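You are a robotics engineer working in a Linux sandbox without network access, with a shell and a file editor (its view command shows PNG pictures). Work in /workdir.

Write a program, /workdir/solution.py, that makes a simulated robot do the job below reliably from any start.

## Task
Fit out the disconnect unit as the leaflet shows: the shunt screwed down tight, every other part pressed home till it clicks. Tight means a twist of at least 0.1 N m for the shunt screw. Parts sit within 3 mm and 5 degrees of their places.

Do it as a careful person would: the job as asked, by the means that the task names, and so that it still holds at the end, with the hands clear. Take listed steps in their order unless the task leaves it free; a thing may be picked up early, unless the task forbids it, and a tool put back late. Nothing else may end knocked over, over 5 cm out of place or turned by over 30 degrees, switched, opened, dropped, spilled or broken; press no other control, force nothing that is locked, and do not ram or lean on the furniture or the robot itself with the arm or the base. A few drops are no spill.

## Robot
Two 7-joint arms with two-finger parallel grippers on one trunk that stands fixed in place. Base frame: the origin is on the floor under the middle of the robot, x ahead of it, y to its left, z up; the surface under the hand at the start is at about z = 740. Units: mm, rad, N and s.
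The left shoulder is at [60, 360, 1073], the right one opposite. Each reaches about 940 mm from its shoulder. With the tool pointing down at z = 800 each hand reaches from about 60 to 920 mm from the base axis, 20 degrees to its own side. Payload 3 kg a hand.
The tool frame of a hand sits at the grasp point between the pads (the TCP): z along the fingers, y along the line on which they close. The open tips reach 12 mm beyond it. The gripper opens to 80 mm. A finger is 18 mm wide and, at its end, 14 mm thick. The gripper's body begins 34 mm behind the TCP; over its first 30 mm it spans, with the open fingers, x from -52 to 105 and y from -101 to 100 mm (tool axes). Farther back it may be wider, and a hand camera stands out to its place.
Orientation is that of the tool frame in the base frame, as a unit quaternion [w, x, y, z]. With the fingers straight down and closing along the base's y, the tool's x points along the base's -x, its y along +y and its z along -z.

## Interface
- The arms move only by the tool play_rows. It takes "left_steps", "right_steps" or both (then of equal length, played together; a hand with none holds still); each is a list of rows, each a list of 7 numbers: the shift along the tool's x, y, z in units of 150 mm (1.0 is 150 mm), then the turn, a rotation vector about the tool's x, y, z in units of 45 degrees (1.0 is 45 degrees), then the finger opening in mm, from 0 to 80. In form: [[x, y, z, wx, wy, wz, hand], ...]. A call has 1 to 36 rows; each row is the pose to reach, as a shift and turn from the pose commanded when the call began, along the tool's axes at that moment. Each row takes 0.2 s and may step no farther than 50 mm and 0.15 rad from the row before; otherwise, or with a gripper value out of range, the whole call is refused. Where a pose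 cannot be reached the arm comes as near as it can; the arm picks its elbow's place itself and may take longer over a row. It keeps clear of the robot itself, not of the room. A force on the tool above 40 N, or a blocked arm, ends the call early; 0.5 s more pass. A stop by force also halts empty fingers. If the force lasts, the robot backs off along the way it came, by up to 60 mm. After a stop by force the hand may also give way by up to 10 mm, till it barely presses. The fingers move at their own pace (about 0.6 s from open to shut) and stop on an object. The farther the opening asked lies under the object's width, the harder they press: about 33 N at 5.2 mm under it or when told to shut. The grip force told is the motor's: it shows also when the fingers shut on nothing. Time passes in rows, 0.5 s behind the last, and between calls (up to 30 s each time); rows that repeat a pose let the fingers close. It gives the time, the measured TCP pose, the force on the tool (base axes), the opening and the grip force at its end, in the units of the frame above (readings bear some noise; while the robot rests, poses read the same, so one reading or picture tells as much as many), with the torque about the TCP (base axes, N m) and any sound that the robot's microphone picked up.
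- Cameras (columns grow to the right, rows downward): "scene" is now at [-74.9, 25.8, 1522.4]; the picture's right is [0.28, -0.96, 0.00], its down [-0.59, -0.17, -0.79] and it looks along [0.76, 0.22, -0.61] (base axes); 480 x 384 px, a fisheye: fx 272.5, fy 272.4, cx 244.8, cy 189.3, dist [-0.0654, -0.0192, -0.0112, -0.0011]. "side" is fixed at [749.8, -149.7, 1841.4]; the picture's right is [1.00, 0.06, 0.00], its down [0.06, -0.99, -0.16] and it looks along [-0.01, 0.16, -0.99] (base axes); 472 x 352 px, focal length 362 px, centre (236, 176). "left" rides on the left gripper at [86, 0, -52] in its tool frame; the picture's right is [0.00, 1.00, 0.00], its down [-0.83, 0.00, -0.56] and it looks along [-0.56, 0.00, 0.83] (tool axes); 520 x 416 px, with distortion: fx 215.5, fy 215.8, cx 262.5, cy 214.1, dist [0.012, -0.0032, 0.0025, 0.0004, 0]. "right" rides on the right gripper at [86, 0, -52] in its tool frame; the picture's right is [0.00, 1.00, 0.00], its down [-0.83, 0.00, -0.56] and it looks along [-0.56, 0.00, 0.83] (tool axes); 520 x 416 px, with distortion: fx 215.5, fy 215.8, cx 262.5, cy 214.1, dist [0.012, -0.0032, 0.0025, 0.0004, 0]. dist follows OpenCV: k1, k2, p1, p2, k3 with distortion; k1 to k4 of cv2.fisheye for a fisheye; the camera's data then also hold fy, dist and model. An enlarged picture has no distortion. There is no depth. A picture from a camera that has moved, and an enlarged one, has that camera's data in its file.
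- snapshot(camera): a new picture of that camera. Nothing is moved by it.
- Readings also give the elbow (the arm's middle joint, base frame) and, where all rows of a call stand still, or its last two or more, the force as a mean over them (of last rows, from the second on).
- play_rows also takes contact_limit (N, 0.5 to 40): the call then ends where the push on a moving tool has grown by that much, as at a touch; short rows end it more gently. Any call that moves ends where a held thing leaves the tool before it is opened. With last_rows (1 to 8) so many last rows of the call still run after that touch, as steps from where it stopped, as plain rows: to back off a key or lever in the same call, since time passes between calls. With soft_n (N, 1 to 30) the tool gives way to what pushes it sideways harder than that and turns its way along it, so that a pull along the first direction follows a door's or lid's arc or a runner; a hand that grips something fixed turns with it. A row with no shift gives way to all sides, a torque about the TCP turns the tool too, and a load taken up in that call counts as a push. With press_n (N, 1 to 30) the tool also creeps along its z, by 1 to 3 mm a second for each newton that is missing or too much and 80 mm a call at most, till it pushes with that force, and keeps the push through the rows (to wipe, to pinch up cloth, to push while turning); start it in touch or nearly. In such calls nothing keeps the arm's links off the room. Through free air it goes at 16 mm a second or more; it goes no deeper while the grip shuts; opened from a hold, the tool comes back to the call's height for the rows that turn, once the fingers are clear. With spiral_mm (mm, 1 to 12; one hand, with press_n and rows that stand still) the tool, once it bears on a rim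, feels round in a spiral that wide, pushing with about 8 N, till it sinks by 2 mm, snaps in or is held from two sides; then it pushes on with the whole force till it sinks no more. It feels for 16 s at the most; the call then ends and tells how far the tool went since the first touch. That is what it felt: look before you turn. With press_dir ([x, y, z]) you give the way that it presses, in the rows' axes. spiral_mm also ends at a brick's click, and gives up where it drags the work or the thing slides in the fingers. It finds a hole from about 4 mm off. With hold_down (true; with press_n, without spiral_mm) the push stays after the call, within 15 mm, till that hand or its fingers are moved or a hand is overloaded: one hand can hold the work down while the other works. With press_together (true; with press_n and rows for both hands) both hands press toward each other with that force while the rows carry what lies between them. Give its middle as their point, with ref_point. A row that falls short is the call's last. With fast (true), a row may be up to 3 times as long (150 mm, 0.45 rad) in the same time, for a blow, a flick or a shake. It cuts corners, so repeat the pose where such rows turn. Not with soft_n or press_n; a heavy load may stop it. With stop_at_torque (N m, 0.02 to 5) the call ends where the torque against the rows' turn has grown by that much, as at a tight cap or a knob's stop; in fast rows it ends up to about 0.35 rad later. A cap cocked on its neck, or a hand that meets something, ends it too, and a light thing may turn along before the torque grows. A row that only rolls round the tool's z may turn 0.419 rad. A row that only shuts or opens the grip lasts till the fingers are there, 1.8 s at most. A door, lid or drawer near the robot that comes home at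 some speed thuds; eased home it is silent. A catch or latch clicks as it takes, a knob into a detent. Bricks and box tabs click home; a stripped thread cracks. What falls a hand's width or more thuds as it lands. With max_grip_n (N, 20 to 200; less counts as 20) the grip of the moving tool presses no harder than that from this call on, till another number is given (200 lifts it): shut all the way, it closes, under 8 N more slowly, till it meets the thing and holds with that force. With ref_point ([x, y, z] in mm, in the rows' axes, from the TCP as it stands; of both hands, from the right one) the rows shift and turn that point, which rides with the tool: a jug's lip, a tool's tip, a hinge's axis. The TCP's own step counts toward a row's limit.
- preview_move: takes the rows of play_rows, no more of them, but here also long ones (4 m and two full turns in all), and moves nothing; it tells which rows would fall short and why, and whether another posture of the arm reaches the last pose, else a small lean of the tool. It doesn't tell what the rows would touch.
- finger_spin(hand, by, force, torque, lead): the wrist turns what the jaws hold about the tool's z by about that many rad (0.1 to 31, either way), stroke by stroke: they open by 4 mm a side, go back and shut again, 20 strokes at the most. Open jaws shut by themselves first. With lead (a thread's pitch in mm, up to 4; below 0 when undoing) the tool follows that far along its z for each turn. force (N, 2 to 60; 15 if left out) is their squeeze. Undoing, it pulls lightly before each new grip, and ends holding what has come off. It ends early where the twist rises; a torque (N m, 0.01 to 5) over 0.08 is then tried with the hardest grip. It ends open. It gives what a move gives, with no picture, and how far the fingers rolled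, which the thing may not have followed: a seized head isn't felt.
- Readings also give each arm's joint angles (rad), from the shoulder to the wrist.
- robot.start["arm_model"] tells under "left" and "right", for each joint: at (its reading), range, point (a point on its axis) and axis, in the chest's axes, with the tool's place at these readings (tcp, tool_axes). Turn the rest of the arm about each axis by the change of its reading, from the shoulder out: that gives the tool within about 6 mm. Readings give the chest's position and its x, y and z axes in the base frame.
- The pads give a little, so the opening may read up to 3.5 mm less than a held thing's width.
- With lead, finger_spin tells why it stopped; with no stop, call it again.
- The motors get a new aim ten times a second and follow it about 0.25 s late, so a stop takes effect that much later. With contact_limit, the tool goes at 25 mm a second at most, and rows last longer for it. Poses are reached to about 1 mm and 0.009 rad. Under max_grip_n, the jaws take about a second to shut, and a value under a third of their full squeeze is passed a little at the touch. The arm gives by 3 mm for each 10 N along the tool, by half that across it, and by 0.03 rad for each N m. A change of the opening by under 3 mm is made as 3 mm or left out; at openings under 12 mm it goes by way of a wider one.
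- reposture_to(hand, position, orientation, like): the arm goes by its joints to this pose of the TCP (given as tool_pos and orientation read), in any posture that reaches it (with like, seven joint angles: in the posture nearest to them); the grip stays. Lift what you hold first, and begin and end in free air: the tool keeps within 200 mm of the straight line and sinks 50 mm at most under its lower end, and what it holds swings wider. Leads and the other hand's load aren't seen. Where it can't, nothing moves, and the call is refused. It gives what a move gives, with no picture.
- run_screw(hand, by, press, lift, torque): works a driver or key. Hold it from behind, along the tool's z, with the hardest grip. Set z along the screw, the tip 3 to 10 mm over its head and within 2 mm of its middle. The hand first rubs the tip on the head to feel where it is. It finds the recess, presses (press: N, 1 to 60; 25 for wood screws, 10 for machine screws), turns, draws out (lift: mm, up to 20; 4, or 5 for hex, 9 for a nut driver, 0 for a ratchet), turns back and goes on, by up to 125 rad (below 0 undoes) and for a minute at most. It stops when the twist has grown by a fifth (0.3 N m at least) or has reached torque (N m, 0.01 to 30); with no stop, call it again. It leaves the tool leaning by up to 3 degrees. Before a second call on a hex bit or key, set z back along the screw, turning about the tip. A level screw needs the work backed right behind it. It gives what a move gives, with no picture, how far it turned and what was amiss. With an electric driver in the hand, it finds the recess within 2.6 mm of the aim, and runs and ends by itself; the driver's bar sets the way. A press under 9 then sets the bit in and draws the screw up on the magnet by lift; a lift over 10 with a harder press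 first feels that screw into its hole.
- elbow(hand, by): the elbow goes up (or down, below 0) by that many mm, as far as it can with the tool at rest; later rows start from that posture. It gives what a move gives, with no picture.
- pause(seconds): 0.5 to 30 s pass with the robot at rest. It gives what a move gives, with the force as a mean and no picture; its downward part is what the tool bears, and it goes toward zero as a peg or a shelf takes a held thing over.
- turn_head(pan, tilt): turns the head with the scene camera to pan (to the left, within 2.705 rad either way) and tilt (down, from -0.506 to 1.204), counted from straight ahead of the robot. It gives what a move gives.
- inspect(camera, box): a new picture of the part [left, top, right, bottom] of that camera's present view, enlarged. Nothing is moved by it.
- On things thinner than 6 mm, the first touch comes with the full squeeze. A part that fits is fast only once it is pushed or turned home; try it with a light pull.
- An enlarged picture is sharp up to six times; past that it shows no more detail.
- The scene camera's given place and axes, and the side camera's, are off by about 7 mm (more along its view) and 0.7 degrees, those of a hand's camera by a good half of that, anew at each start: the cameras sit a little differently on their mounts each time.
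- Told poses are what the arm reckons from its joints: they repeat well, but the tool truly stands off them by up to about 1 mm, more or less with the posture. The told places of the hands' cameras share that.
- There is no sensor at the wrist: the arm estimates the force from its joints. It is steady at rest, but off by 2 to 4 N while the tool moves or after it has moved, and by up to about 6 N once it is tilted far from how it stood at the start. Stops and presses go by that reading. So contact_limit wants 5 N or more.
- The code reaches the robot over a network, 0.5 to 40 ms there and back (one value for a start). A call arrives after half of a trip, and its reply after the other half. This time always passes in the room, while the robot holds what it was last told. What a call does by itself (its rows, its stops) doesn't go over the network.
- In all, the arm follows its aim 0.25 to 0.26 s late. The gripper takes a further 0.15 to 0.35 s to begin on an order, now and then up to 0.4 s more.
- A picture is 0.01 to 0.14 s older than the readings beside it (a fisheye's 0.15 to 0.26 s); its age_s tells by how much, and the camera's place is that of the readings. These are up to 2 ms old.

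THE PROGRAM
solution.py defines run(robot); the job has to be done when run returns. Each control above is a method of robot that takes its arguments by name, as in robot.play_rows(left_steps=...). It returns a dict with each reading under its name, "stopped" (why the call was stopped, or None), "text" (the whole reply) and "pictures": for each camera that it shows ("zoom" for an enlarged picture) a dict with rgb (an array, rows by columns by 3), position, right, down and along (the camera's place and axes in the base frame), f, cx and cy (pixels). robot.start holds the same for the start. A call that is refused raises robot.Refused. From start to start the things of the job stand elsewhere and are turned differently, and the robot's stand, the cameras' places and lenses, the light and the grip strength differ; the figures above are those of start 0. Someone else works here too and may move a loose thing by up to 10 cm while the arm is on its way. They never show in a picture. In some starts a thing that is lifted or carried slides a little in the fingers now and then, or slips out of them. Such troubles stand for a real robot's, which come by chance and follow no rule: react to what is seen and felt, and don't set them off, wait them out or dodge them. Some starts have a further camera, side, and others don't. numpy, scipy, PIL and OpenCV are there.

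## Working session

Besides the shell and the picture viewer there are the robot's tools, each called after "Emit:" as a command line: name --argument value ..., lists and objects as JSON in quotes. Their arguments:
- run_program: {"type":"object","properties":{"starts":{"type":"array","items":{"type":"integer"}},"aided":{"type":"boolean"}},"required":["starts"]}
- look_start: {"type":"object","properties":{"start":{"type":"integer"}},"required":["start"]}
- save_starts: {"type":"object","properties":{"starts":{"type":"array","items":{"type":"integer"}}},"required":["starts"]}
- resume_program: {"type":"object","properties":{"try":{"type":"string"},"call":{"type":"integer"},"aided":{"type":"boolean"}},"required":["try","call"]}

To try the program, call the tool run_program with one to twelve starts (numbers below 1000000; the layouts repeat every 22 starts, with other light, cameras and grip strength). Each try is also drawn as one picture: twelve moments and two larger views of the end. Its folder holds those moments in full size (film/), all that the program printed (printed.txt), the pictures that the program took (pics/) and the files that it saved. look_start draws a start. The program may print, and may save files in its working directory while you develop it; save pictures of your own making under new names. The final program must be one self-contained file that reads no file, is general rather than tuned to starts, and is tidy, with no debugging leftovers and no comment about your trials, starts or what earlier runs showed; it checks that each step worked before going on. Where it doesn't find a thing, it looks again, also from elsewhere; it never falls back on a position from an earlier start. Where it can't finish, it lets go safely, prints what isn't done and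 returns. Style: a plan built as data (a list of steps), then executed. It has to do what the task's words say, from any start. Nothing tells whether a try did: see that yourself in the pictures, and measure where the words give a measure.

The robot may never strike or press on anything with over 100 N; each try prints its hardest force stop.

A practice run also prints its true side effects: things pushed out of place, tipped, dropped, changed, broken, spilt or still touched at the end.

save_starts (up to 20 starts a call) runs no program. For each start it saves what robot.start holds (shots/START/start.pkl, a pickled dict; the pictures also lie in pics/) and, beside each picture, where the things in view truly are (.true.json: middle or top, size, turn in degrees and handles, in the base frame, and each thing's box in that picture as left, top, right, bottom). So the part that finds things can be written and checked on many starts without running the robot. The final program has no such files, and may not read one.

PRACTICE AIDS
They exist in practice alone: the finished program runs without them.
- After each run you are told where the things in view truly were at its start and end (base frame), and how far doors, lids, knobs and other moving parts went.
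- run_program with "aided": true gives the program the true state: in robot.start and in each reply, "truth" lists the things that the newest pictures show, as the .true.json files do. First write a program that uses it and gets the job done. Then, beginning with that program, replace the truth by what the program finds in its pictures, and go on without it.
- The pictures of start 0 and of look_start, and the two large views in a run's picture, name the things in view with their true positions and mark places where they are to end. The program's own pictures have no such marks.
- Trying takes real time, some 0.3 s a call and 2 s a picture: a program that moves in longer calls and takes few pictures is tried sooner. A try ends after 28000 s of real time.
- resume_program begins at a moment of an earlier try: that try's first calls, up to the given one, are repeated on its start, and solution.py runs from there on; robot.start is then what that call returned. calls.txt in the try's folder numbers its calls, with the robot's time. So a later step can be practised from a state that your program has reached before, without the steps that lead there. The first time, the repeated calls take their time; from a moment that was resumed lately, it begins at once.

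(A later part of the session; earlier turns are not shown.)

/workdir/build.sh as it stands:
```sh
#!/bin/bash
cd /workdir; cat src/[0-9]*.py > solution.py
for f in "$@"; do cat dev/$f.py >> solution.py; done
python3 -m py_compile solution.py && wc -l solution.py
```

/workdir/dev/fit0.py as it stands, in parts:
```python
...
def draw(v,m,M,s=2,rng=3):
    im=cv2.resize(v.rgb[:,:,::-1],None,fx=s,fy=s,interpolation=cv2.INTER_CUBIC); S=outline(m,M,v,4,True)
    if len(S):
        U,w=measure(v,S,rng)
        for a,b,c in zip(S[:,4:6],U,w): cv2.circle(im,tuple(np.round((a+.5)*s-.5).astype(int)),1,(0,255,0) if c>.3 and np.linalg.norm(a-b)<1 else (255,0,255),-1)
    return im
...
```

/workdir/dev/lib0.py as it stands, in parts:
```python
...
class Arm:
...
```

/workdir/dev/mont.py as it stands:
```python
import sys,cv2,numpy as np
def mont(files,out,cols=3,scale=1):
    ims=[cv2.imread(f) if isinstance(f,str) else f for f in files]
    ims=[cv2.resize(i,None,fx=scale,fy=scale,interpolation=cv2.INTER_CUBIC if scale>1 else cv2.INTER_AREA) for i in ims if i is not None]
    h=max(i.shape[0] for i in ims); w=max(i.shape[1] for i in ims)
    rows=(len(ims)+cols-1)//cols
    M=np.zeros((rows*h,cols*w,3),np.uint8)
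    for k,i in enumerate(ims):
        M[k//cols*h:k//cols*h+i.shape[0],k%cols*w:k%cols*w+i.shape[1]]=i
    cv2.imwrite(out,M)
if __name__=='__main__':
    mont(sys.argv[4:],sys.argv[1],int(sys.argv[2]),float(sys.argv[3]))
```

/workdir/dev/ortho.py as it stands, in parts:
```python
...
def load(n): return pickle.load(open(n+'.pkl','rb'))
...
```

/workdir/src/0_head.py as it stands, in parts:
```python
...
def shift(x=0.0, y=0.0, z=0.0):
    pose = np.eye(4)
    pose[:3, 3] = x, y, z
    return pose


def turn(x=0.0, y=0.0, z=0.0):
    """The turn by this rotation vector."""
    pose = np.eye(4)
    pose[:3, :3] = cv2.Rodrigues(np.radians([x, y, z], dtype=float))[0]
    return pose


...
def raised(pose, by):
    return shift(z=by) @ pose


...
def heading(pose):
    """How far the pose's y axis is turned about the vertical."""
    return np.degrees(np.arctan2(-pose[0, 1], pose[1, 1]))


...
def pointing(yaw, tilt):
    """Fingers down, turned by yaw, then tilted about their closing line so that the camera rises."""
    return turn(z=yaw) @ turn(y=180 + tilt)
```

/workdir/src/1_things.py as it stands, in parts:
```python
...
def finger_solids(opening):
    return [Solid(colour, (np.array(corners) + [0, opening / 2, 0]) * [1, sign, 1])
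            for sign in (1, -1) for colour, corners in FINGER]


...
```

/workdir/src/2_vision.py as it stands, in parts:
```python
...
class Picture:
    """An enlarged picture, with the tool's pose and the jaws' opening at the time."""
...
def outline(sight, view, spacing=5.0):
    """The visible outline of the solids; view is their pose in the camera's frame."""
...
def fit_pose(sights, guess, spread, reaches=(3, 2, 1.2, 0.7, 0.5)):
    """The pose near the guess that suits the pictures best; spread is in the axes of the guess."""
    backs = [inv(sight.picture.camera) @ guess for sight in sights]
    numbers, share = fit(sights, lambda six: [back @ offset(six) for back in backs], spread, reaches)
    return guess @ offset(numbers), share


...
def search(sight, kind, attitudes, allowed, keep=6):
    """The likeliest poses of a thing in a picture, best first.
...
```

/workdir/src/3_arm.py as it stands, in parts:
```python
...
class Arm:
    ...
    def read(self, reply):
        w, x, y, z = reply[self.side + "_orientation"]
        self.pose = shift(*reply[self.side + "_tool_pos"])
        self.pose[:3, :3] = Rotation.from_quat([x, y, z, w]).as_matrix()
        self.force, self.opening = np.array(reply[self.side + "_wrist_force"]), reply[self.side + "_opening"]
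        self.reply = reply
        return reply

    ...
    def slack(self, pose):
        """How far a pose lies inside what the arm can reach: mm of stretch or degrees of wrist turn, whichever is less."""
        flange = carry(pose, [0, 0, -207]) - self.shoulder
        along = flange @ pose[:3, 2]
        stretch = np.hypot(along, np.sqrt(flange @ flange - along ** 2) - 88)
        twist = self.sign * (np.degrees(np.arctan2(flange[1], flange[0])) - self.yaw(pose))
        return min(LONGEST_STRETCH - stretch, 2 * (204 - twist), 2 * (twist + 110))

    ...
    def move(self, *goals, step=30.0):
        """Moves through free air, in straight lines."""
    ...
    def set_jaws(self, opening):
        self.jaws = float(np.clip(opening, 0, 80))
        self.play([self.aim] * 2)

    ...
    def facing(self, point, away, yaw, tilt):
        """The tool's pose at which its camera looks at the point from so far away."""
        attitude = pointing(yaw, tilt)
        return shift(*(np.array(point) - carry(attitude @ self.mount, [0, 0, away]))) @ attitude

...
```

View /workdir/view/m1.png

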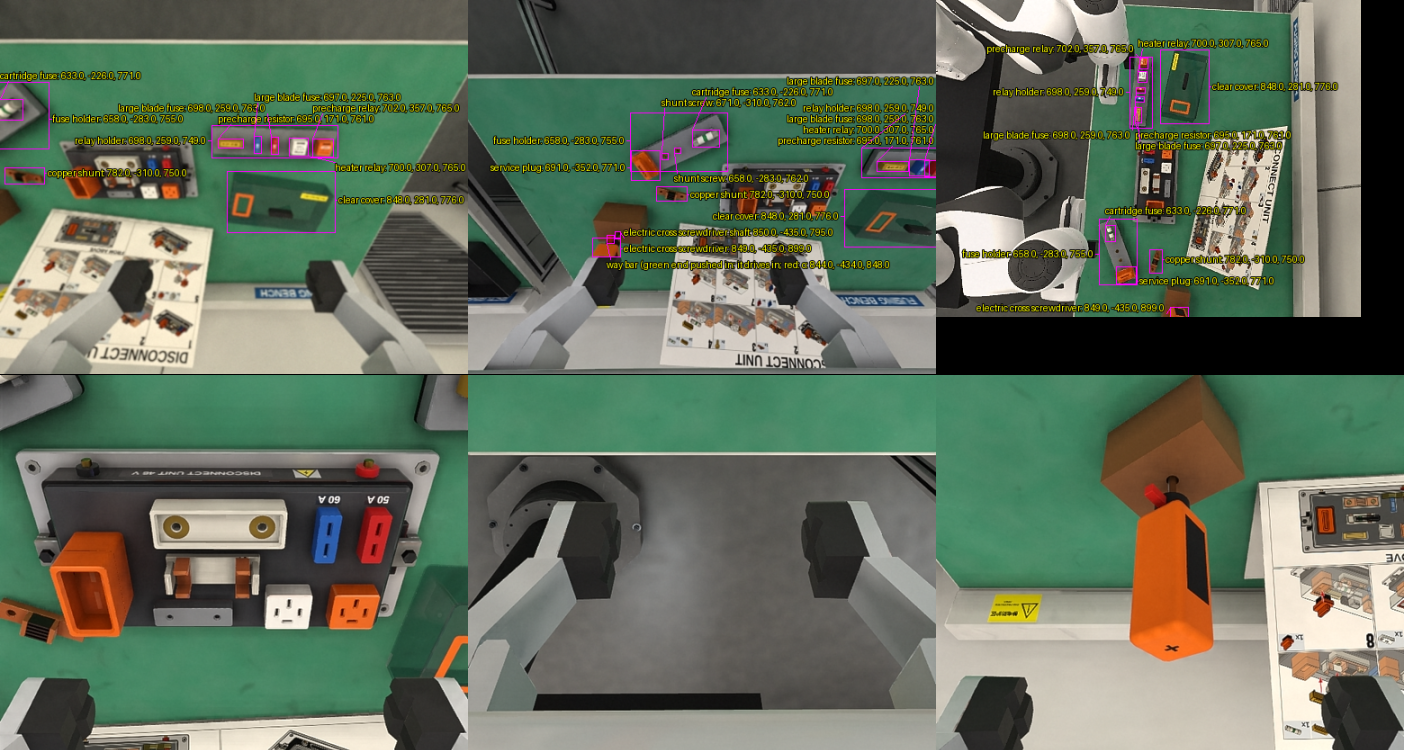

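```bash
cd /workdir; cat > dev/off.py <<'EOF'
# offline helpers: loads the built source, fake arms, drawing
import sys,glob,pickle,time,json
sys.path.insert(0,'/workdir/dev')
from mont import mont
src=''.join(open(f).read() for f in sorted(glob.glob('/workdir/src/[0-9]*.py')))
exec(compile(src,'solution','exec'),globals())
exec(open('/workdir/dev/draw.py').read(),globals())
class FakeArm: pass
def oldpic(name,arm):
    p=pickle.load(open('/workdir/runs/006_start1/'+name+'.pkl','rb')); arm.opening=p['open']
    return Picture(p,arm)
def startarm(s,side):
    class R: pass
    r=R(); r.start=pickle.load(open(f'/workdir/shots/{s}/start.pkl','rb')); return Arm(r,side)
EOF
cat > dev/draw.py <<'EOF'

np.set_printoptions(precision=2,suppress=True,linewidth=170)
def drawn(sight,pose,img=None,k=2,view=None):
    p=sight.picture
    if img is None: img=cv2.resize(np.clip(p.image,0,255).astype(np.uint8)[:,:,::-1],None,fx=k,fy=k,interpolation=cv2.INTER_CUBIC)
    img=np.ascontiguousarray(img)
    line=outline(sight,inv(p.camera)@pose if view is None else view)
    for q in line.pixels: cv2.circle(img,tuple(int(round(v*8)) for v in (q+.5)*k-.5),8,(255,0,255),-1,cv2.LINE_AA,3)
    return img
def six(p): return np.r_[p[:3,3],Rotation.from_matrix((turn(z=-heading(p))@p)[:3,:3]).as_rotvec(degrees=True)[:2],heading(p)]
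EOF
cat > dev/o1.py <<'EOF'
from off import *
a=startarm(1,'right'); print(a.lens.keys(), a.shoulder, a.told_mount)
ims=[]
p=oldpic('u0a',a); k=KINDS['unit']
t=time.time()
c=search(Sight(p,k.solids,[]),k,[shift(z=740)],lambda s:np.ones(len(s),bool))
print(time.time()-t,[six(x) for x in c])
t=time.time()
pose,share=fit_pose([Sight(p,k.solids,[])],c[0],[5,5,5,1,1,5]); print(six(pose),share,time.time()-t)
ims.append(drawn(Sight(p,k.solids,[]),pose))
p=oldpic('g50',a)
s=Sight(p,finger_solids(p.opening),[]); ims.append(drawn(s,p.tool))
mont(ims,'../view/m1.png',2,0.75)
print(json.load(open('/workdir/shots/1/pics/000_scene.true.json'))['things'][:3])
EOF
cd dev; python3 o1.py
```

```text
dict_keys(['position', 'right', 'down', 'along', 'f', 'cx', 'cy', 'fy', 'dist', 'model', 'age_s', 'rgb']) [  60.  -359.8 1073.2] [[  0.    -0.83  -0.56  87.7 ]
 [  1.    -0.     0.    -0.5 ]
 [ -0.    -0.56   0.83 -52.3 ]
 [  0.     0.     0.     1.  ]]
3.466355562210083 [array([768.25, -47.88, 740.  ,   0.  ,   0.  , -89.76]), array([776.34, -48.75, 740.  ,   0.  ,   0.  , -91.57]), array([790.72, -50.21, 740.  ,   0.  ,   0.  , -77.06]), array([705.76,  68.67, 740.  ,   0.  ,   0.  ,  96.13]), array([696.16,  -9.67, 740.  ,   0.  ,   0.  , 175.93]), array([ 691.65,  -27.29,  740.  ,    0.  ,    0.  , -176.82])]
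[770.82 -47.85 737.11   0.2   -0.13 -90.21] 0.9880952380952381 0.0395815372467041
[{'name': 'copper shunt', 'centre': [848.0, -209.0, 750.0], 'size': [72.0, 18.0, 19.0], 'yaw': -114.0, 'tilt': 0, 'foot_top_z': [740.0, 759.0], 'box': [290, 199, 306, 208]}, {'name': 'shunt screw', 'centre': [673.0, -239.0, 762.0], 'size': [11.0, 11.0, 16.0], 'yaw': -70.0, 'tilt': 0, 'foot_top_z': [754.0, 770.0]}, {'name': 'shunt screw', 'centre': [684.0, -267.0, 762.0], 'size': [11.0, 11.0, 16.0], 'yaw': -70.0, 'tilt': 0, 'foot_top_z': [754.0, 770.0]}]
```

View /workdir/view/m1.png

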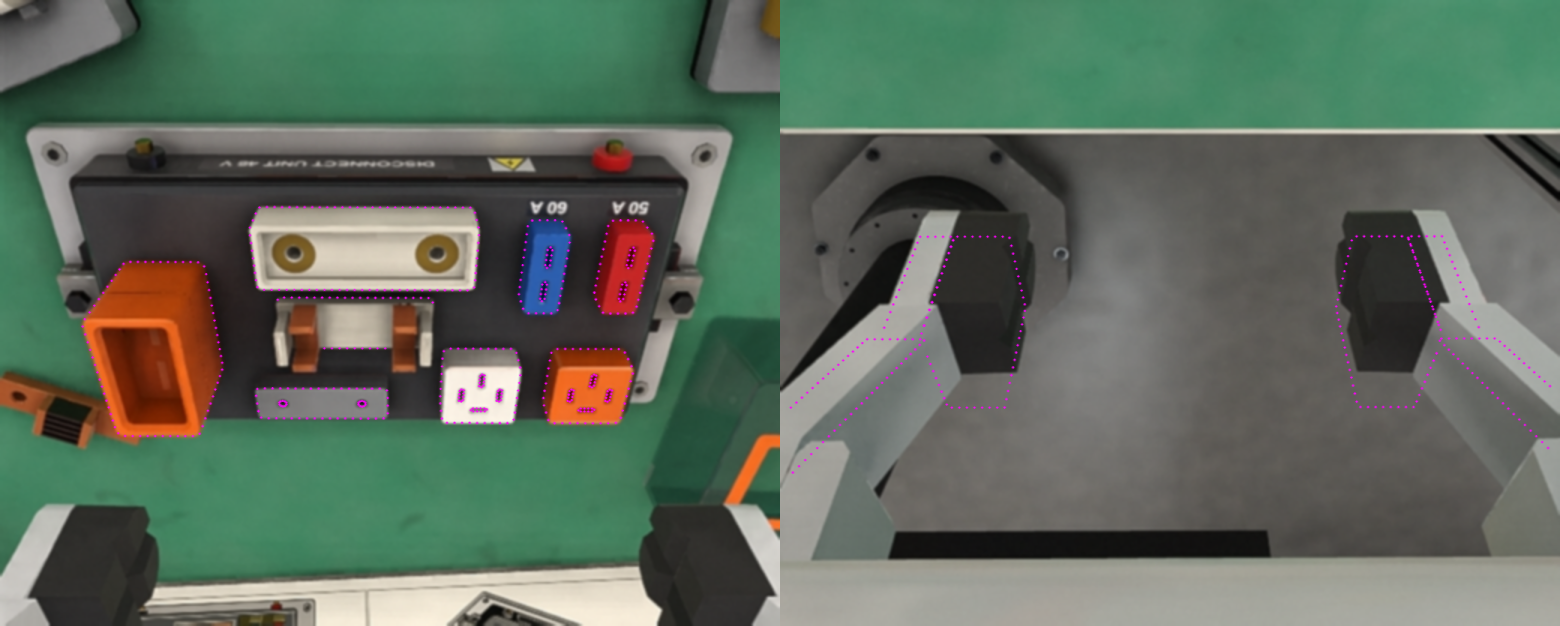

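```bash
cd /workdir; cat > dev/t_gather.py <<'EOF'

import pickle
def run(robot):
    arms={s:Arm(robot,s) for s in ("right","left")}
    out={}
    def shot(a,name,box=(0,0,520,416)):
        r=robot.inspect(camera=a.side,box=list(box)); p=dict(r['pictures']['zoom']); p['open']=a.opening
        out[a.side+name]=p
    park=lambda a: shift(450,430*a.sign,1080)@pointing(0,0)
    arms['left'].move(park(arms['left']))
    for a in arms.values():
        g=-a.sign
        a.move(a.facing((760,-30-g*220,740),370,180*g,30))
        shot(a,'wide')
        for i,b in enumerate([(40,30,300,238),(220,30,480,238),(40,178,300,386),(220,178,480,386)]): shot(a,'q%d'%i,b)
        for i,(yaw,tilt) in enumerate([(180*g,30),(90*g,10),(0,0)]):
            p=a.facing((765,-50,785),165,yaw,tilt)
            print(a.side,p[:3,3],a.slack(p))
            a.move(*([raised(p,80)] if i==0 else []),p); shot(a,'u%d'%i)
        a.move(shift(600,-50,880)@pointing(0,0))
        for o in (70,40,12):
            a.set_jaws(o); shot(a,'g%d'%o)
        a.jaws=80
        a.move(raised(a.aim,150),park(a))
    out['start']=robot.start
    pickle.dump(out,open('data.pkl','wb'))
EOF
./build.sh t_gather
```

```text
574 solution.py
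```

Emit:
run_program --starts '[2,3,4,5,6,7]' --aided true

```text
start 2: the program crashed; ended at 44 s after 34 calls; force stops 0; side effects: none; picture: runs/008_start2/film.png
truly, at the start (base frame, mm): copper shunt middle [886.0, -204.0, 750.0], turned -103.0 degrees; shunt screw middle [643.0, -297.0, 762.0], turned -74.0 degrees; shunt screw middle [651.0, -326.0, 762.0], turned -74.0 degrees; cartridge fuse middle [626.0, -237.0, 771.0], turned -74.0 degrees; precharge resistor middle [700.0, 171.0, 761.0], turned -74.0 degrees; precharge relay middle [650.0, 350.0, 765.0], turned -74.0 degrees; heater relay middle [663.0, 302.0, 765.0], turned -74.0 degrees; large blade fuse middle [676.0, 255.0, 763.0], turned -74.0 degrees; large blade fuse middle [685.0, 223.0, 763.0], turned -74.0 degrees; clear cover middle [832.0, 270.0, 776.0], turned -91.0 degrees; service plug middle [664.0, -370.0, 771.0], turned -74.0 degrees; fuse holder middle [643.0, -297.0, 755.0], turned -74.0 degrees; relay holder middle [676.0, 255.0, 749.0], turned -74.0 degrees; electric cross screwdriver middle [851.0, -426.0, 899.0], turned -84.0 degrees; tool block middle [852.0, -425.0, 775.0], turned -84.0 degrees
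truly, at the end (base frame, mm): copper shunt middle [886.0, -204.0, 750.0], turned -103.0 degrees; shunt screw middle [643.0, -297.0, 762.0], turned -74.0 degrees; shunt screw middle [651.0, -326.0, 762.0], turned -74.0 degrees; cartridge fuse middle [626.0, -237.0, 771.0], turned -74.0 degrees; precharge resistor middle [700.0, 171.0, 761.0], turned -74.0 degrees; precharge relay middle [650.0, 350.0, 765.0], turned -74.0 degrees; heater relay middle [663.0, 302.0, 765.0], turned -74.0 degrees; large blade fuse middle [676.0, 255.0, 763.0], turned -74.0 degrees; large blade fuse middle [685.0, 223.0, 763.0], turned -74.0 degrees; clear cover middle [832.0, 270.0, 776.0], turned -91.0 degrees; service plug middle [664.0, -370.0, 771.0], turned -74.0 degrees; fuse holder middle [643.0, -297.0, 755.0], turned -74.0 degrees; leaflet middle [1081.0, -46.0, 873.0], turned -86.0 degrees; relay holder middle [676.0, 255.0, 749.0], turned -74.0 degrees; way bar (green end pushed in: it drives in; red: o middle [846.0, -426.0, 848.0], slid to 5.0 (shut -5.0, open 5.0); electric cross screwdriver middle [851.0, -426.0, 899.0], turned -84.0 degrees
truly, parts that move: way bar (green end pushed in: it drives in; red: o slides from -5 (shut) to 5 (open) mm: 5 at the start, 5 to 5 on the way, 5 at the end; electric cross screwdriver shaft turns from 0 (shut) to 360 (open) degrees: -0 at the start, -0 to -0 on the way, -0 at the end
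right [727.38062398 -50.62766921 860.90740376] 105.49403838767728
right [764.37233079 -40.61121107 869.19621155] 2.6318863154511973
right [759.62563343 -49.37233079 869.547428  ] 26.365480179238943
left [727.12191176 -50.32331517 861.3675518 ] 83.8391640257646
left [765.32331517 -59.474519   869.71709407] -47.88564084912127
Traceback (most recent call last):
  File "solution.py", line 567, in run
    a.move(*([raised(p,80)] if i==0 else []),p); shot(a,'u%d'%i)
    ~~~~~~^^^^^^^^^^^^^^^^^^^^^^^^^^^^^^^^^^^^^
  File "solution.py", line 516, in move
    raise Trouble(f"the {self.side} arm fell short of its goal")
<run_path>.Trouble: the left arm fell short of its goal

start 3: the program crashed; ended at 44 s after 34 calls; force stops 0; side effects: none; picture: runs/008_start3/film.png
truly, at the start (base frame, mm): copper shunt middle [902.0, -275.0, 750.0], turned -111.0 degrees; shunt screw middle [748.0, -362.0, 762.0], turned -92.0 degrees; shunt screw middle [747.0, -392.0, 762.0], turned -92.0 degrees; cartridge fuse middle [751.0, -300.0, 771.0], turned -92.0 degrees; precharge resistor middle [693.0, 200.0, 761.0], turned -65.0 degrees; precharge relay middle [616.0, 369.0, 765.0], turned -65.0 degrees; heater relay middle [637.0, 324.0, 765.0], turned -65.0 degrees; large blade fuse middle [657.0, 280.0, 763.0], turned -65.0 degrees; large blade fuse middle [671.0, 249.0, 763.0], turned -65.0 degrees; clear cover middle [888.0, 248.0, 776.0], turned -88.0 degrees; service plug middle [745.0, -438.0, 771.0], turned -92.0 degrees; relay holder middle [657.0, 280.0, 749.0], turned -65.0 degrees; fuse holder middle [748.0, -362.0, 755.0], turned -92.0 degrees; electric cross screwdriver middle [859.0, -423.0, 899.0], turned -54.0 degrees
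truly, at the end (base frame, mm): copper shunt middle [902.0, -275.0, 750.0], turned -111.0 degrees; cartridge fuse middle [751.0, -300.0, 771.0], turned -92.0 degrees; precharge resistor middle [693.0, 200.0, 761.0], turned -65.0 degrees; precharge relay middle [616.0, 369.0, 765.0], turned -65.0 degrees; heater relay middle [637.0, 324.0, 765.0], turned -65.0 degrees; large blade fuse middle [657.0, 280.0, 763.0], turned -65.0 degrees; large blade fuse middle [671.0, 249.0, 763.0], turned -65.0 degrees; clear cover middle [888.0, 248.0, 776.0], turned -88.0 degrees; service plug middle [745.0, -438.0, 771.0], turned -92.0 degrees; fuse holder middle [748.0, -362.0, 755.0], turned -92.0 degrees; leaflet middle [1102.0, -93.0, 873.0], turned -88.0 degrees; relay holder middle [657.0, 280.0, 749.0], turned -65.0 degrees; electric cross screwdriver middle [859.0, -423.0, 899.0], turned -54.0 degrees; way bar (green end pushed in: it drives in; red: o middle [855.0, -425.0, 848.0], slid to 5.0 (shut -5.0, open 5.0); electric cross screwdriver shaft middle [860.0, -422.0, 795.0], turned to -0.0 degrees (shut 0.0, open 360.0); tool block middle [860.0, -422.0, 775.0], turned -54.0 degrees
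truly, parts that move: electric cross screwdriver shaft turns from 0 (shut) to 360 (open) degrees: -0 at the start, -0 to -0 on the way, -0 at the end; way bar (green end pushed in: it drives in; red: o slides from -5 (shut) to 5 (open) mm: 5 at the start, 5 to 5 on the way, 5 at the end
right [728.33033831 -50.88503465 861.5413164 ] 105.36554744396267
right [764.11496535 -41.72046151 869.46707315] 3.49266062720028
right [758.48620037 -49.11496535 869.62155529] 27.433228370925235
left [728.08345899 -51.0498116  862.16884229] 82.76082620741738
left [766.0498116  -58.29690267 870.1411923 ] -47.8325151464519
Traceback (most recent call last):
  File "solution.py", line 567, in run
    a.move(*([raised(p,80)] if i==0 else []),p); shot(a,'u%d'%i)
    ~~~~~~^^^^^^^^^^^^^^^^^^^^^^^^^^^^^^^^^^^^^
  File "solution.py", line 516, in move
    raise Trouble(f"the {self.side} arm fell short of its goal")
<run_path>.Trouble: the left arm fell short of its goal

start 4: the program crashed; ended at 44 s after 34 calls; force stops 0; side effects: none; picture: runs/008_start4/film.png
truly, at the start (base frame, mm): copper shunt middle [887.0, -227.0, 750.0], turned -101.0 degrees; shunt screw middle [767.0, -332.0, 762.0], turned -86.0 degrees; shunt screw middle [769.0, -362.0, 762.0], turned -86.0 degrees; cartridge fuse middle [763.0, -270.0, 771.0], turned -86.0 degrees; precharge resistor middle [688.0, 152.0, 761.0], turned -94.0 degrees; precharge relay middle [701.0, 337.0, 765.0], turned -94.0 degrees; heater relay middle [698.0, 287.0, 765.0], turned -94.0 degrees; large blade fuse middle [694.0, 240.0, 763.0], turned -94.0 degrees; large blade fuse middle [692.0, 206.0, 763.0], turned -94.0 degrees; clear cover middle [851.0, 300.0, 776.0], turned -88.0 degrees;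 service plug middle [772.0, -408.0, 771.0], turned -86.0 degrees; fuse holder middle [767.0, -332.0, 755.0], turned -86.0 degrees; electric cross screwdriver middle [912.0, -335.0, 899.0], turned -91.0 degrees; relay holder middle [694.0, 240.0, 749.0], turned -94.0 degrees; way bar (green end pushed in: it drives in; red: o middle [907.0, -335.0, 848.0], slid to 5.0 (shut -5.0, open 5.0); electric cross screwdriver shaft middle [912.0, -335.0, 795.0], turned to -0.0 degrees (shut 0.0, open 360.0)
truly, at the end (base frame, mm): copper shunt middle [887.0, -227.0, 750.0], turned -101.0 degrees; shunt screw middle [767.0, -332.0, 762.0], turned -86.0 degrees; shunt screw middle [769.0, -362.0, 762.0], turned -86.0 degrees; cartridge fuse middle [763.0, -270.0, 771.0], turned -86.0 degrees; precharge resistor middle [688.0, 152.0, 761.0], turned -94.0 degrees; precharge relay middle [701.0, 337.0, 765.0], turned -94.0 degrees; heater relay middle [698.0, 287.0, 765.0], turned -94.0 degrees; large blade fuse middle [694.0, 240.0, 763.0], turned -94.0 degrees; large blade fuse middle [692.0, 206.0, 763.0], turned -94.0 degrees; clear cover middle [851.0, 300.0, 776.0], turned -88.0 degrees; service plug middle [772.0, -408.0, 771.0], turned -86.0 degrees; fuse holder middle [767.0, -332.0, 755.0], turned -86.0 degrees; relay holder middle [694.0, 240.0, 749.0], turned -94.0 degrees; way bar (green end pushed in: it drives in; red: o middle [907.0, -335.0, 848.0], slid to 5.0 (shut -5.0, open 5.0); electric cross screwdriver middle [912.0, -335.0, 899.0], turned -91.0 degrees; electric cross screwdriver shaft middle [912.0, -335.0, 795.0], turned to -0.0 degrees (shut 0.0, open 360.0)
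truly, parts that move: way bar (green end pushed in: it drives in; red: o slides from -5 (shut) to 5 (open) mm: 5 at the start, 5 to 5 on the way, 5 at the end; electric cross screwdriver shaft turns from 0 (shut) to 360 (open) degrees: -0 at the start, -0 to -0 on the way, -0 at the end
right [728.34216926 -49.13667695 861.09521958] 105.65272091116549
right [765.86332305 -41.57900487 869.04383283] 1.8281558230652308
right [758.69900288 -50.86332305 869.22930863] 27.90976053089753
left [727.78784634 -49.26749871 861.76576042] 84.0186700486405
left [764.26749871 -58.71254982 869.86352472] -46.50312290292413
Traceback (most recent call last):
  File "solution.py", line 567, in run
    a.move(*([raised(p,80)] if i==0 else []),p); shot(a,'u%d'%i)
    ~~~~~~^^^^^^^^^^^^^^^^^^^^^^^^^^^^^^^^^^^^^
  File "solution.py", line 516, in move
    raise Trouble(f"the {self.side} arm fell short of its goal")
<run_path>.Trouble: the left arm fell short of its goal

start 5: the program crashed; ended at 44 s after 34 calls; force stops 0; side effects: none; picture: runs/008_start5/film.png
truly, at the start (base frame, mm): copper shunt middle [808.0, -282.0, 750.0], turned -95.0 degrees; shunt screw middle [676.0, -355.0, 762.0], turned -99.0 degrees; shunt screw middle [671.0, -385.0, 762.0], turned -99.0 degrees; cartridge fuse middle [687.0, -294.0, 771.0], turned -99.0 degrees; precharge resistor middle [637.0, 184.0, 761.0], turned -93.0 degrees; precharge relay middle [646.0, 370.0, 765.0], turned -93.0 degrees; heater relay middle [644.0, 320.0, 765.0], turned -93.0 degrees; large blade fuse middle [641.0, 272.0, 763.0], turned -93.0 degrees; large blade fuse middle [640.0, 238.0, 763.0], turned -93.0 degrees; clear cover middle [794.0, 302.0, 776.0], turned -77.0 degrees;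 service plug middle [664.0, -430.0, 771.0], turned -99.0 degrees; fuse holder middle [676.0, -355.0, 755.0], turned -99.0 degrees; relay holder middle [641.0, 272.0, 749.0], turned -93.0 degrees; electric cross screwdriver middle [957.0, -360.0, 899.0], turned -91.0 degrees; way bar (green end pushed in: it drives in; red: o middle [952.0, -360.0, 848.0], slid to 5.0 (shut -5.0, open 5.0); electric cross screwdriver shaft middle [958.0, -360.0, 795.0], turned to -0.0 degrees (shut 0.0, open 360.0)
truly, at the end (base frame, mm): copper shunt middle [808.0, -282.0, 750.0], turned -95.0 degrees; cartridge fuse middle [687.0, -294.0, 771.0], turned -99.0 degrees; precharge resistor middle [637.0, 184.0, 761.0], turned -93.0 degrees; precharge relay middle [646.0, 370.0, 765.0], turned -93.0 degrees; heater relay middle [644.0, 320.0, 765.0], turned -93.0 degrees; large blade fuse middle [641.0, 272.0, 763.0], turned -93.0 degrees; large blade fuse middle [640.0, 238.0, 763.0], turned -93.0 degrees; clear cover middle [794.0, 302.0, 776.0], turned -77.0 degrees; service plug middle [664.0, -430.0, 771.0], turned -99.0 degrees; leaflet middle [1066.0, -17.0, 873.0], turned -94.0 degrees; fuse holder middle [676.0, -355.0, 755.0], turned -99.0 degrees; relay holder middle [641.0, 272.0, 749.0], turned -93.0 degrees; way bar (green end pushed in: it drives in; red: o middle [952.0, -360.0, 848.0], slid to 5.0 (shut -5.0, open 5.0); electric cross screwdriver middle [957.0, -360.0, 899.0], turned -91.0 degrees; tool block middle [958.0, -360.0, 775.0], turned -91.0 degrees
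truly, parts that move: way bar (green end pushed in: it drives in; red: o slides from -5 (shut) to 5 (open) mm: 5 at the start, 5 to 5 on the way, 5 at the end; electric cross screwdriver shaft turns from 0 (shut) to 360 (open) degrees: -0 at the start, -0 to -0 on the way, -0 at the end
right [727.60715363 -51.17999472 860.8911315 ] 105.39693035904708
right [763.82000528 -40.81851387 869.10344292] 3.3574915594016375
right [759.43758913 -48.82000528 869.42007098] 26.454488324491308
left [726.90767537 -50.99752942 861.60560193] 83.53489228822309
left [765.99752942 -59.59441741 870.01406117] -48.65526436040739
Traceback (most recent call last):
  File "solution.py", line 567, in run
    a.move(*([raised(p,80)] if i==0 else []),p); shot(a,'u%d'%i)
    ~~~~~~^^^^^^^^^^^^^^^^^^^^^^^^^^^^^^^^^^^^^
  File "solution.py", line 516, in move
    raise Trouble(f"the {self.side} arm fell short of its goal")
<run_path>.Trouble: the left arm fell short of its goal

start 6: the program crashed; ended at 45 s after 34 calls; force stops 0; side effects: none; picture: runs/008_start6/film.png
truly, at the start (base frame, mm): copper shunt middle [850.0, -256.0, 750.0], turned -92.0 degrees; shunt screw middle [682.0, -349.0, 762.0], turned -95.0 degrees; shunt screw middle [680.0, -379.0, 762.0], turned -95.0 degrees; cartridge fuse middle [688.0, -288.0, 771.0], turned -95.0 degrees; precharge resistor middle [607.0, 78.0, 761.0], turned -122.0 degrees; precharge relay middle [706.0, 235.0, 765.0], turned -122.0 degrees; heater relay middle [680.0, 193.0, 765.0], turned -122.0 degrees; large blade fuse middle [654.0, 152.0, 763.0], turned -122.0 degrees; large blade fuse middle [636.0, 123.0, 763.0], turned -122.0 degrees; clear cover middle [849.0, 289.0, 776.0], turned -81.0 degrees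; service plug middle [676.0, -425.0, 771.0], turned -95.0 degrees; fuse holder middle [682.0, -349.0, 755.0], turned -95.0 degrees; relay holder middle [654.0, 152.0, 749.0], turned -122.0 degrees; electric cross screwdriver middle [935.0, -354.0, 899.0], turned -94.0 degrees; way bar (green end pushed in: it drives in; red: o middle [930.0, -354.0, 848.0], slid to 5.0 (shut -5.0, open 5.0); electric cross screwdriver shaft middle [935.0, -354.0, 795.0], turned to -0.0 degrees (shut 0.0, open 360.0)
truly, at the end (base frame, mm): copper shunt middle [850.0, -256.0, 750.0], turned -92.0 degrees; shunt screw middle [682.0, -349.0, 762.0], turned -95.0 degrees; cartridge fuse middle [688.0, -288.0, 771.0], turned -95.0 degrees; precharge resistor middle [607.0, 78.0, 761.0], turned -122.0 degrees; precharge relay middle [706.0, 235.0, 765.0], turned -122.0 degrees; heater relay middle [680.0, 193.0, 765.0], turned -122.0 degrees; large blade fuse middle [654.0, 152.0, 763.0], turned -122.0 degrees; large blade fuse middle [636.0, 123.0, 763.0], turned -122.0 degrees; clear cover middle [849.0, 289.0, 776.0], turned -81.0 degrees; service plug middle [676.0, -425.0, 771.0], turned -95.0 degrees; relay holder middle [654.0, 152.0, 749.0], turned -122.0 degrees; leaflet middle [1056.0, -60.0, 873.0], turned -89.0 degrees; fuse holder middle [682.0, -349.0, 755.0], turned -95.0 degrees; way bar (green end pushed in: it drives in; red: o middle [930.0, -354.0, 848.0], slid to 5.0 (shut -5.0, open 5.0); electric cross screwdriver middle [935.0, -354.0, 899.0], turned -94.0 degrees; electric cross screwdriver shaft middle [935.0, -354.0, 795.0], turned to -0.0 degrees (shut 0.0, open 360.0)
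truly, parts that move: way bar (green end pushed in: it drives in; red: o slides from -5 (shut) to 5 (open) mm: 5 at the start, 5 to 5 on the way, 5 at the end; electric cross screwdriver shaft turns from 0 (shut) to 360 (open) degrees: -0 at the start, -0 to -0 on the way, -0 at the end
right [727.54900613 -49.64993454 861.12040179] 105.62516088335644
right [765.35006546 -40.84228815 869.33877414] 1.9976688253927932
right [759.37331119 -50.35006546 869.64769863] 27.12431164488089
left [727.27086815 -49.40207865 861.63782998] 84.28373253661937
left [764.40207865 -59.24210519 869.92012639] -46.95802410674685
Traceback (most recent call last):
  File "solution.py", line 567, in run
    a.move(*([raised(p,80)] if i==0 else []),p); shot(a,'u%d'%i)
    ~~~~~~^^^^^^^^^^^^^^^^^^^^^^^^^^^^^^^^^^^^^
  File "solution.py", line 516, in move
    raise Trouble(f"the {self.side} arm fell short of its goal")
<run_path>.Trouble: the left arm fell short of its goal

start 7: the program crashed; ended at 44 s after 34 calls; force stops 0; side effects: none; picture: runs/008_start7/film.png
truly, at the start (base frame, mm): copper shunt middle [899.0, -178.0, 750.0], turned -75.0 degrees; shunt screw middle [658.0, -235.0, 762.0], turned -64.0 degrees; shunt screw middle [671.0, -262.0, 762.0], turned -64.0 degrees; cartridge fuse middle [631.0, -179.0, 771.0], turned -64.0 degrees; precharge resistor middle [716.0, 184.0, 761.0], turned -86.0 degrees; precharge relay middle [702.0, 370.0, 765.0], turned -86.0 degrees; heater relay middle [706.0, 320.0, 765.0], turned -86.0 degrees; large blade fuse middle [710.0, 272.0, 763.0], turned -86.0 degrees; large blade fuse middle [712.0, 238.0, 763.0], turned -86.0 degrees; clear cover middle [843.0, 243.0, 776.0], turned -80.0 degrees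; service plug middle [691.0, -303.0, 771.0], turned -64.0 degrees; relay holder middle [710.0, 272.0, 749.0], turned -86.0 degrees; fuse holder middle [658.0, -235.0, 755.0], turned -64.0 degrees; electric cross screwdriver middle [873.0, -377.0, 899.0], turned -97.0 degrees; way bar (green end pushed in: it drives in; red: o middle [868.0, -377.0, 848.0], slid to 5.0 (shut -5.0, open 5.0)
truly, at the end (base frame, mm): copper shunt middle [899.0, -178.0, 750.0], turned -75.0 degrees; shunt screw middle [658.0, -235.0, 762.0], turned -64.0 degrees; shunt screw middle [671.0, -262.0, 762.0], turned -64.0 degrees; cartridge fuse middle [631.0, -179.0, 771.0], turned -64.0 degrees; precharge resistor middle [716.0, 184.0, 761.0], turned -86.0 degrees; precharge relay middle [702.0, 370.0, 765.0], turned -86.0 degrees; heater relay middle [706.0, 320.0, 765.0], turned -86.0 degrees; large blade fuse middle [710.0, 272.0, 763.0], turned -86.0 degrees; large blade fuse middle [712.0, 238.0, 763.0], turned -86.0 degrees; clear cover middle [843.0, 243.0, 776.0], turned -80.0 degrees; service plug middle [691.0, -303.0, 771.0], turned -64.0 degrees; fuse holder middle [658.0, -235.0, 755.0], turned -64.0 degrees; leaflet middle [1086.0, -66.0, 873.0], turned -84.0 degrees; way bar (green end pushed in: it drives in; red: o middle [868.0, -377.0, 848.0], slid to 5.0 (shut -5.0, open 5.0); relay holder middle [710.0, 272.0, 749.0], turned -86.0 degrees; electric cross screwdriver middle [873.0, -377.0, 899.0], turned -97.0 degrees
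truly, parts that move: way bar (green end pushed in: it drives in; red: o slides from -5 (shut) to 5 (open) mm: 5 at the start, 5 to 5 on the way, 5 at the end; electric cross screwdriver shaft turns from 0 (shut) to 360 (open) degrees: -0 at the start, -0 to -0 on the way, -0 at the end
right [727.78709182 -49.26501632 861.07430606] 105.66317103325935
right [765.73498368 -41.05024984 869.21402822] 1.5244614994641097
right [759.19017081 -50.73498368 869.48873571] 27.2244716211585
left [727.60969086 -49.10491514 861.94858885] 84.11223479065961
left [764.10491514 -58.8174302  870.09626001] -46.59435961139525
Traceback (most recent call last):
  File "solution.py", line 567, in run
    a.move(*([raised(p,80)] if i==0 else []),p); shot(a,'u%d'%i)
    ~~~~~~^^^^^^^^^^^^^^^^^^^^^^^^^^^^^^^^^^^^^
  File "solution.py", line 516, in move
    raise Trouble(f"the {self.side} arm fell short of its goal")
<run_path>.Trouble: the left arm fell short of its goal
```

```bash
cd /workdir; cat > dev/o2.py <<'EOF'
from off import *
for side in ('right','left'):
    a=startarm(1,side); g=-a.sign
    for yaw in (-30,0,30,60,90,120,150,180):
        print(side,yaw,[int(a.slack(a.facing((765,-50,785),165,yaw*g,t))) for t in (-10,0,10,20,30)])
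EOF
cd dev; python3 o2.py
```

```text
right -30 [52, 24, -6, -40, -74]
right 0 [71, 26, -21, -70, -119]
right 30 [75, 27, -24, -77, -129]
right 60 [65, 26, -15, -59, -104]
right 90 [42, 24, 2, -21, -47]
right 120 [14, 21, 25, 26, 24]
right 150 [-12, 19, 47, 72, 91]
right 180 [-30, 17, 62, 101, 105]
left -30 [2, -21, -47, -76, -106]
left 0 [23, -19, -64, -111, -158]
left 30 [30, -18, -70, -124, -177]
left 60 [23, -19, -64, -111, -158]
left 90 [2, -21, -48, -77, -107]
left 120 [-25, -23, -25, -29, -37]
left 150 [-53, -26, -2, 17, 33]
left 180 [-73, -28, 14, 52, 84]
```

```bash
cd /workdir; sed -i 's/\[(180\*g,30),(90\*g,10),(0,0)\]/[(180*g,30),(90*g,-15),(0,-12)]/; s/ *print(a.side,p\[:3,3\],a.slack(p))//' dev/t_gather.py; ./build.sh t_gather
```

```text
574 solution.py
```

Emit:
run_program --starts '[2]' --aided true

```text
start 2: the program ran to its end; ended at 58 s after 43 calls; force stops 0; side effects: none; picture: runs/009_start2/film.png
truly, at the start (base frame, mm): copper shunt middle [886.0, -204.0, 750.0], turned -103.0 degrees; shunt screw middle [643.0, -297.0, 762.0], turned -74.0 degrees; shunt screw middle [651.0, -326.0, 762.0], turned -74.0 degrees; cartridge fuse middle [626.0, -237.0, 771.0], turned -74.0 degrees; precharge resistor middle [700.0, 171.0, 761.0], turned -74.0 degrees; precharge relay middle [650.0, 350.0, 765.0], turned -74.0 degrees; heater relay middle [663.0, 302.0, 765.0], turned -74.0 degrees; large blade fuse middle [676.0, 255.0, 763.0], turned -74.0 degrees; large blade fuse middle [685.0, 223.0, 763.0], turned -74.0 degrees; clear cover middle [832.0, 270.0, 776.0], turned -91.0 degrees; service plug middle [664.0, -370.0, 771.0], turned -74.0 degrees; fuse holder middle [643.0, -297.0, 755.0], turned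 -74.0 degrees; relay holder middle [676.0, 255.0, 749.0], turned -74.0 degrees; electric cross screwdriver middle [851.0, -426.0, 899.0], turned -84.0 degrees; tool block middle [852.0, -425.0, 775.0], turned -84.0 degrees
truly, at the end (base frame, mm): copper shunt middle [886.0, -204.0, 750.0], turned -103.0 degrees; shunt screw middle [643.0, -297.0, 762.0], turned -74.0 degrees; shunt screw middle [651.0, -326.0, 762.0], turned -74.0 degrees; cartridge fuse middle [626.0, -237.0, 771.0], turned -74.0 degrees; precharge resistor middle [700.0, 171.0, 761.0], turned -74.0 degrees; precharge relay middle [650.0, 350.0, 765.0], turned -74.0 degrees; heater relay middle [663.0, 302.0, 765.0], turned -74.0 degrees; large blade fuse middle [676.0, 255.0, 763.0], turned -74.0 degrees; large blade fuse middle [685.0, 223.0, 763.0], turned -74.0 degrees; clear cover middle [832.0, 270.0, 776.0], turned -91.0 degrees; service plug middle [664.0, -370.0, 771.0], turned -74.0 degrees; fuse holder middle [643.0, -297.0, 755.0], turned -74.0 degrees; electric cross screwdriver middle [851.0, -426.0, 899.0], turned -84.0 degrees; relay holder middle [676.0, 255.0, 749.0], turned -74.0 degrees
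truly, parts that move: way bar (green end pushed in: it drives in; red: o slides from -5 (shut) to 5 (open) mm: 5 at the start, 5 to 5 on the way, 5 at the end; electric cross screwdriver shaft turns from 0 (shut) to 360 (open) degrees: -0 at the start, -0 to -0 on the way, -0 at the end
```

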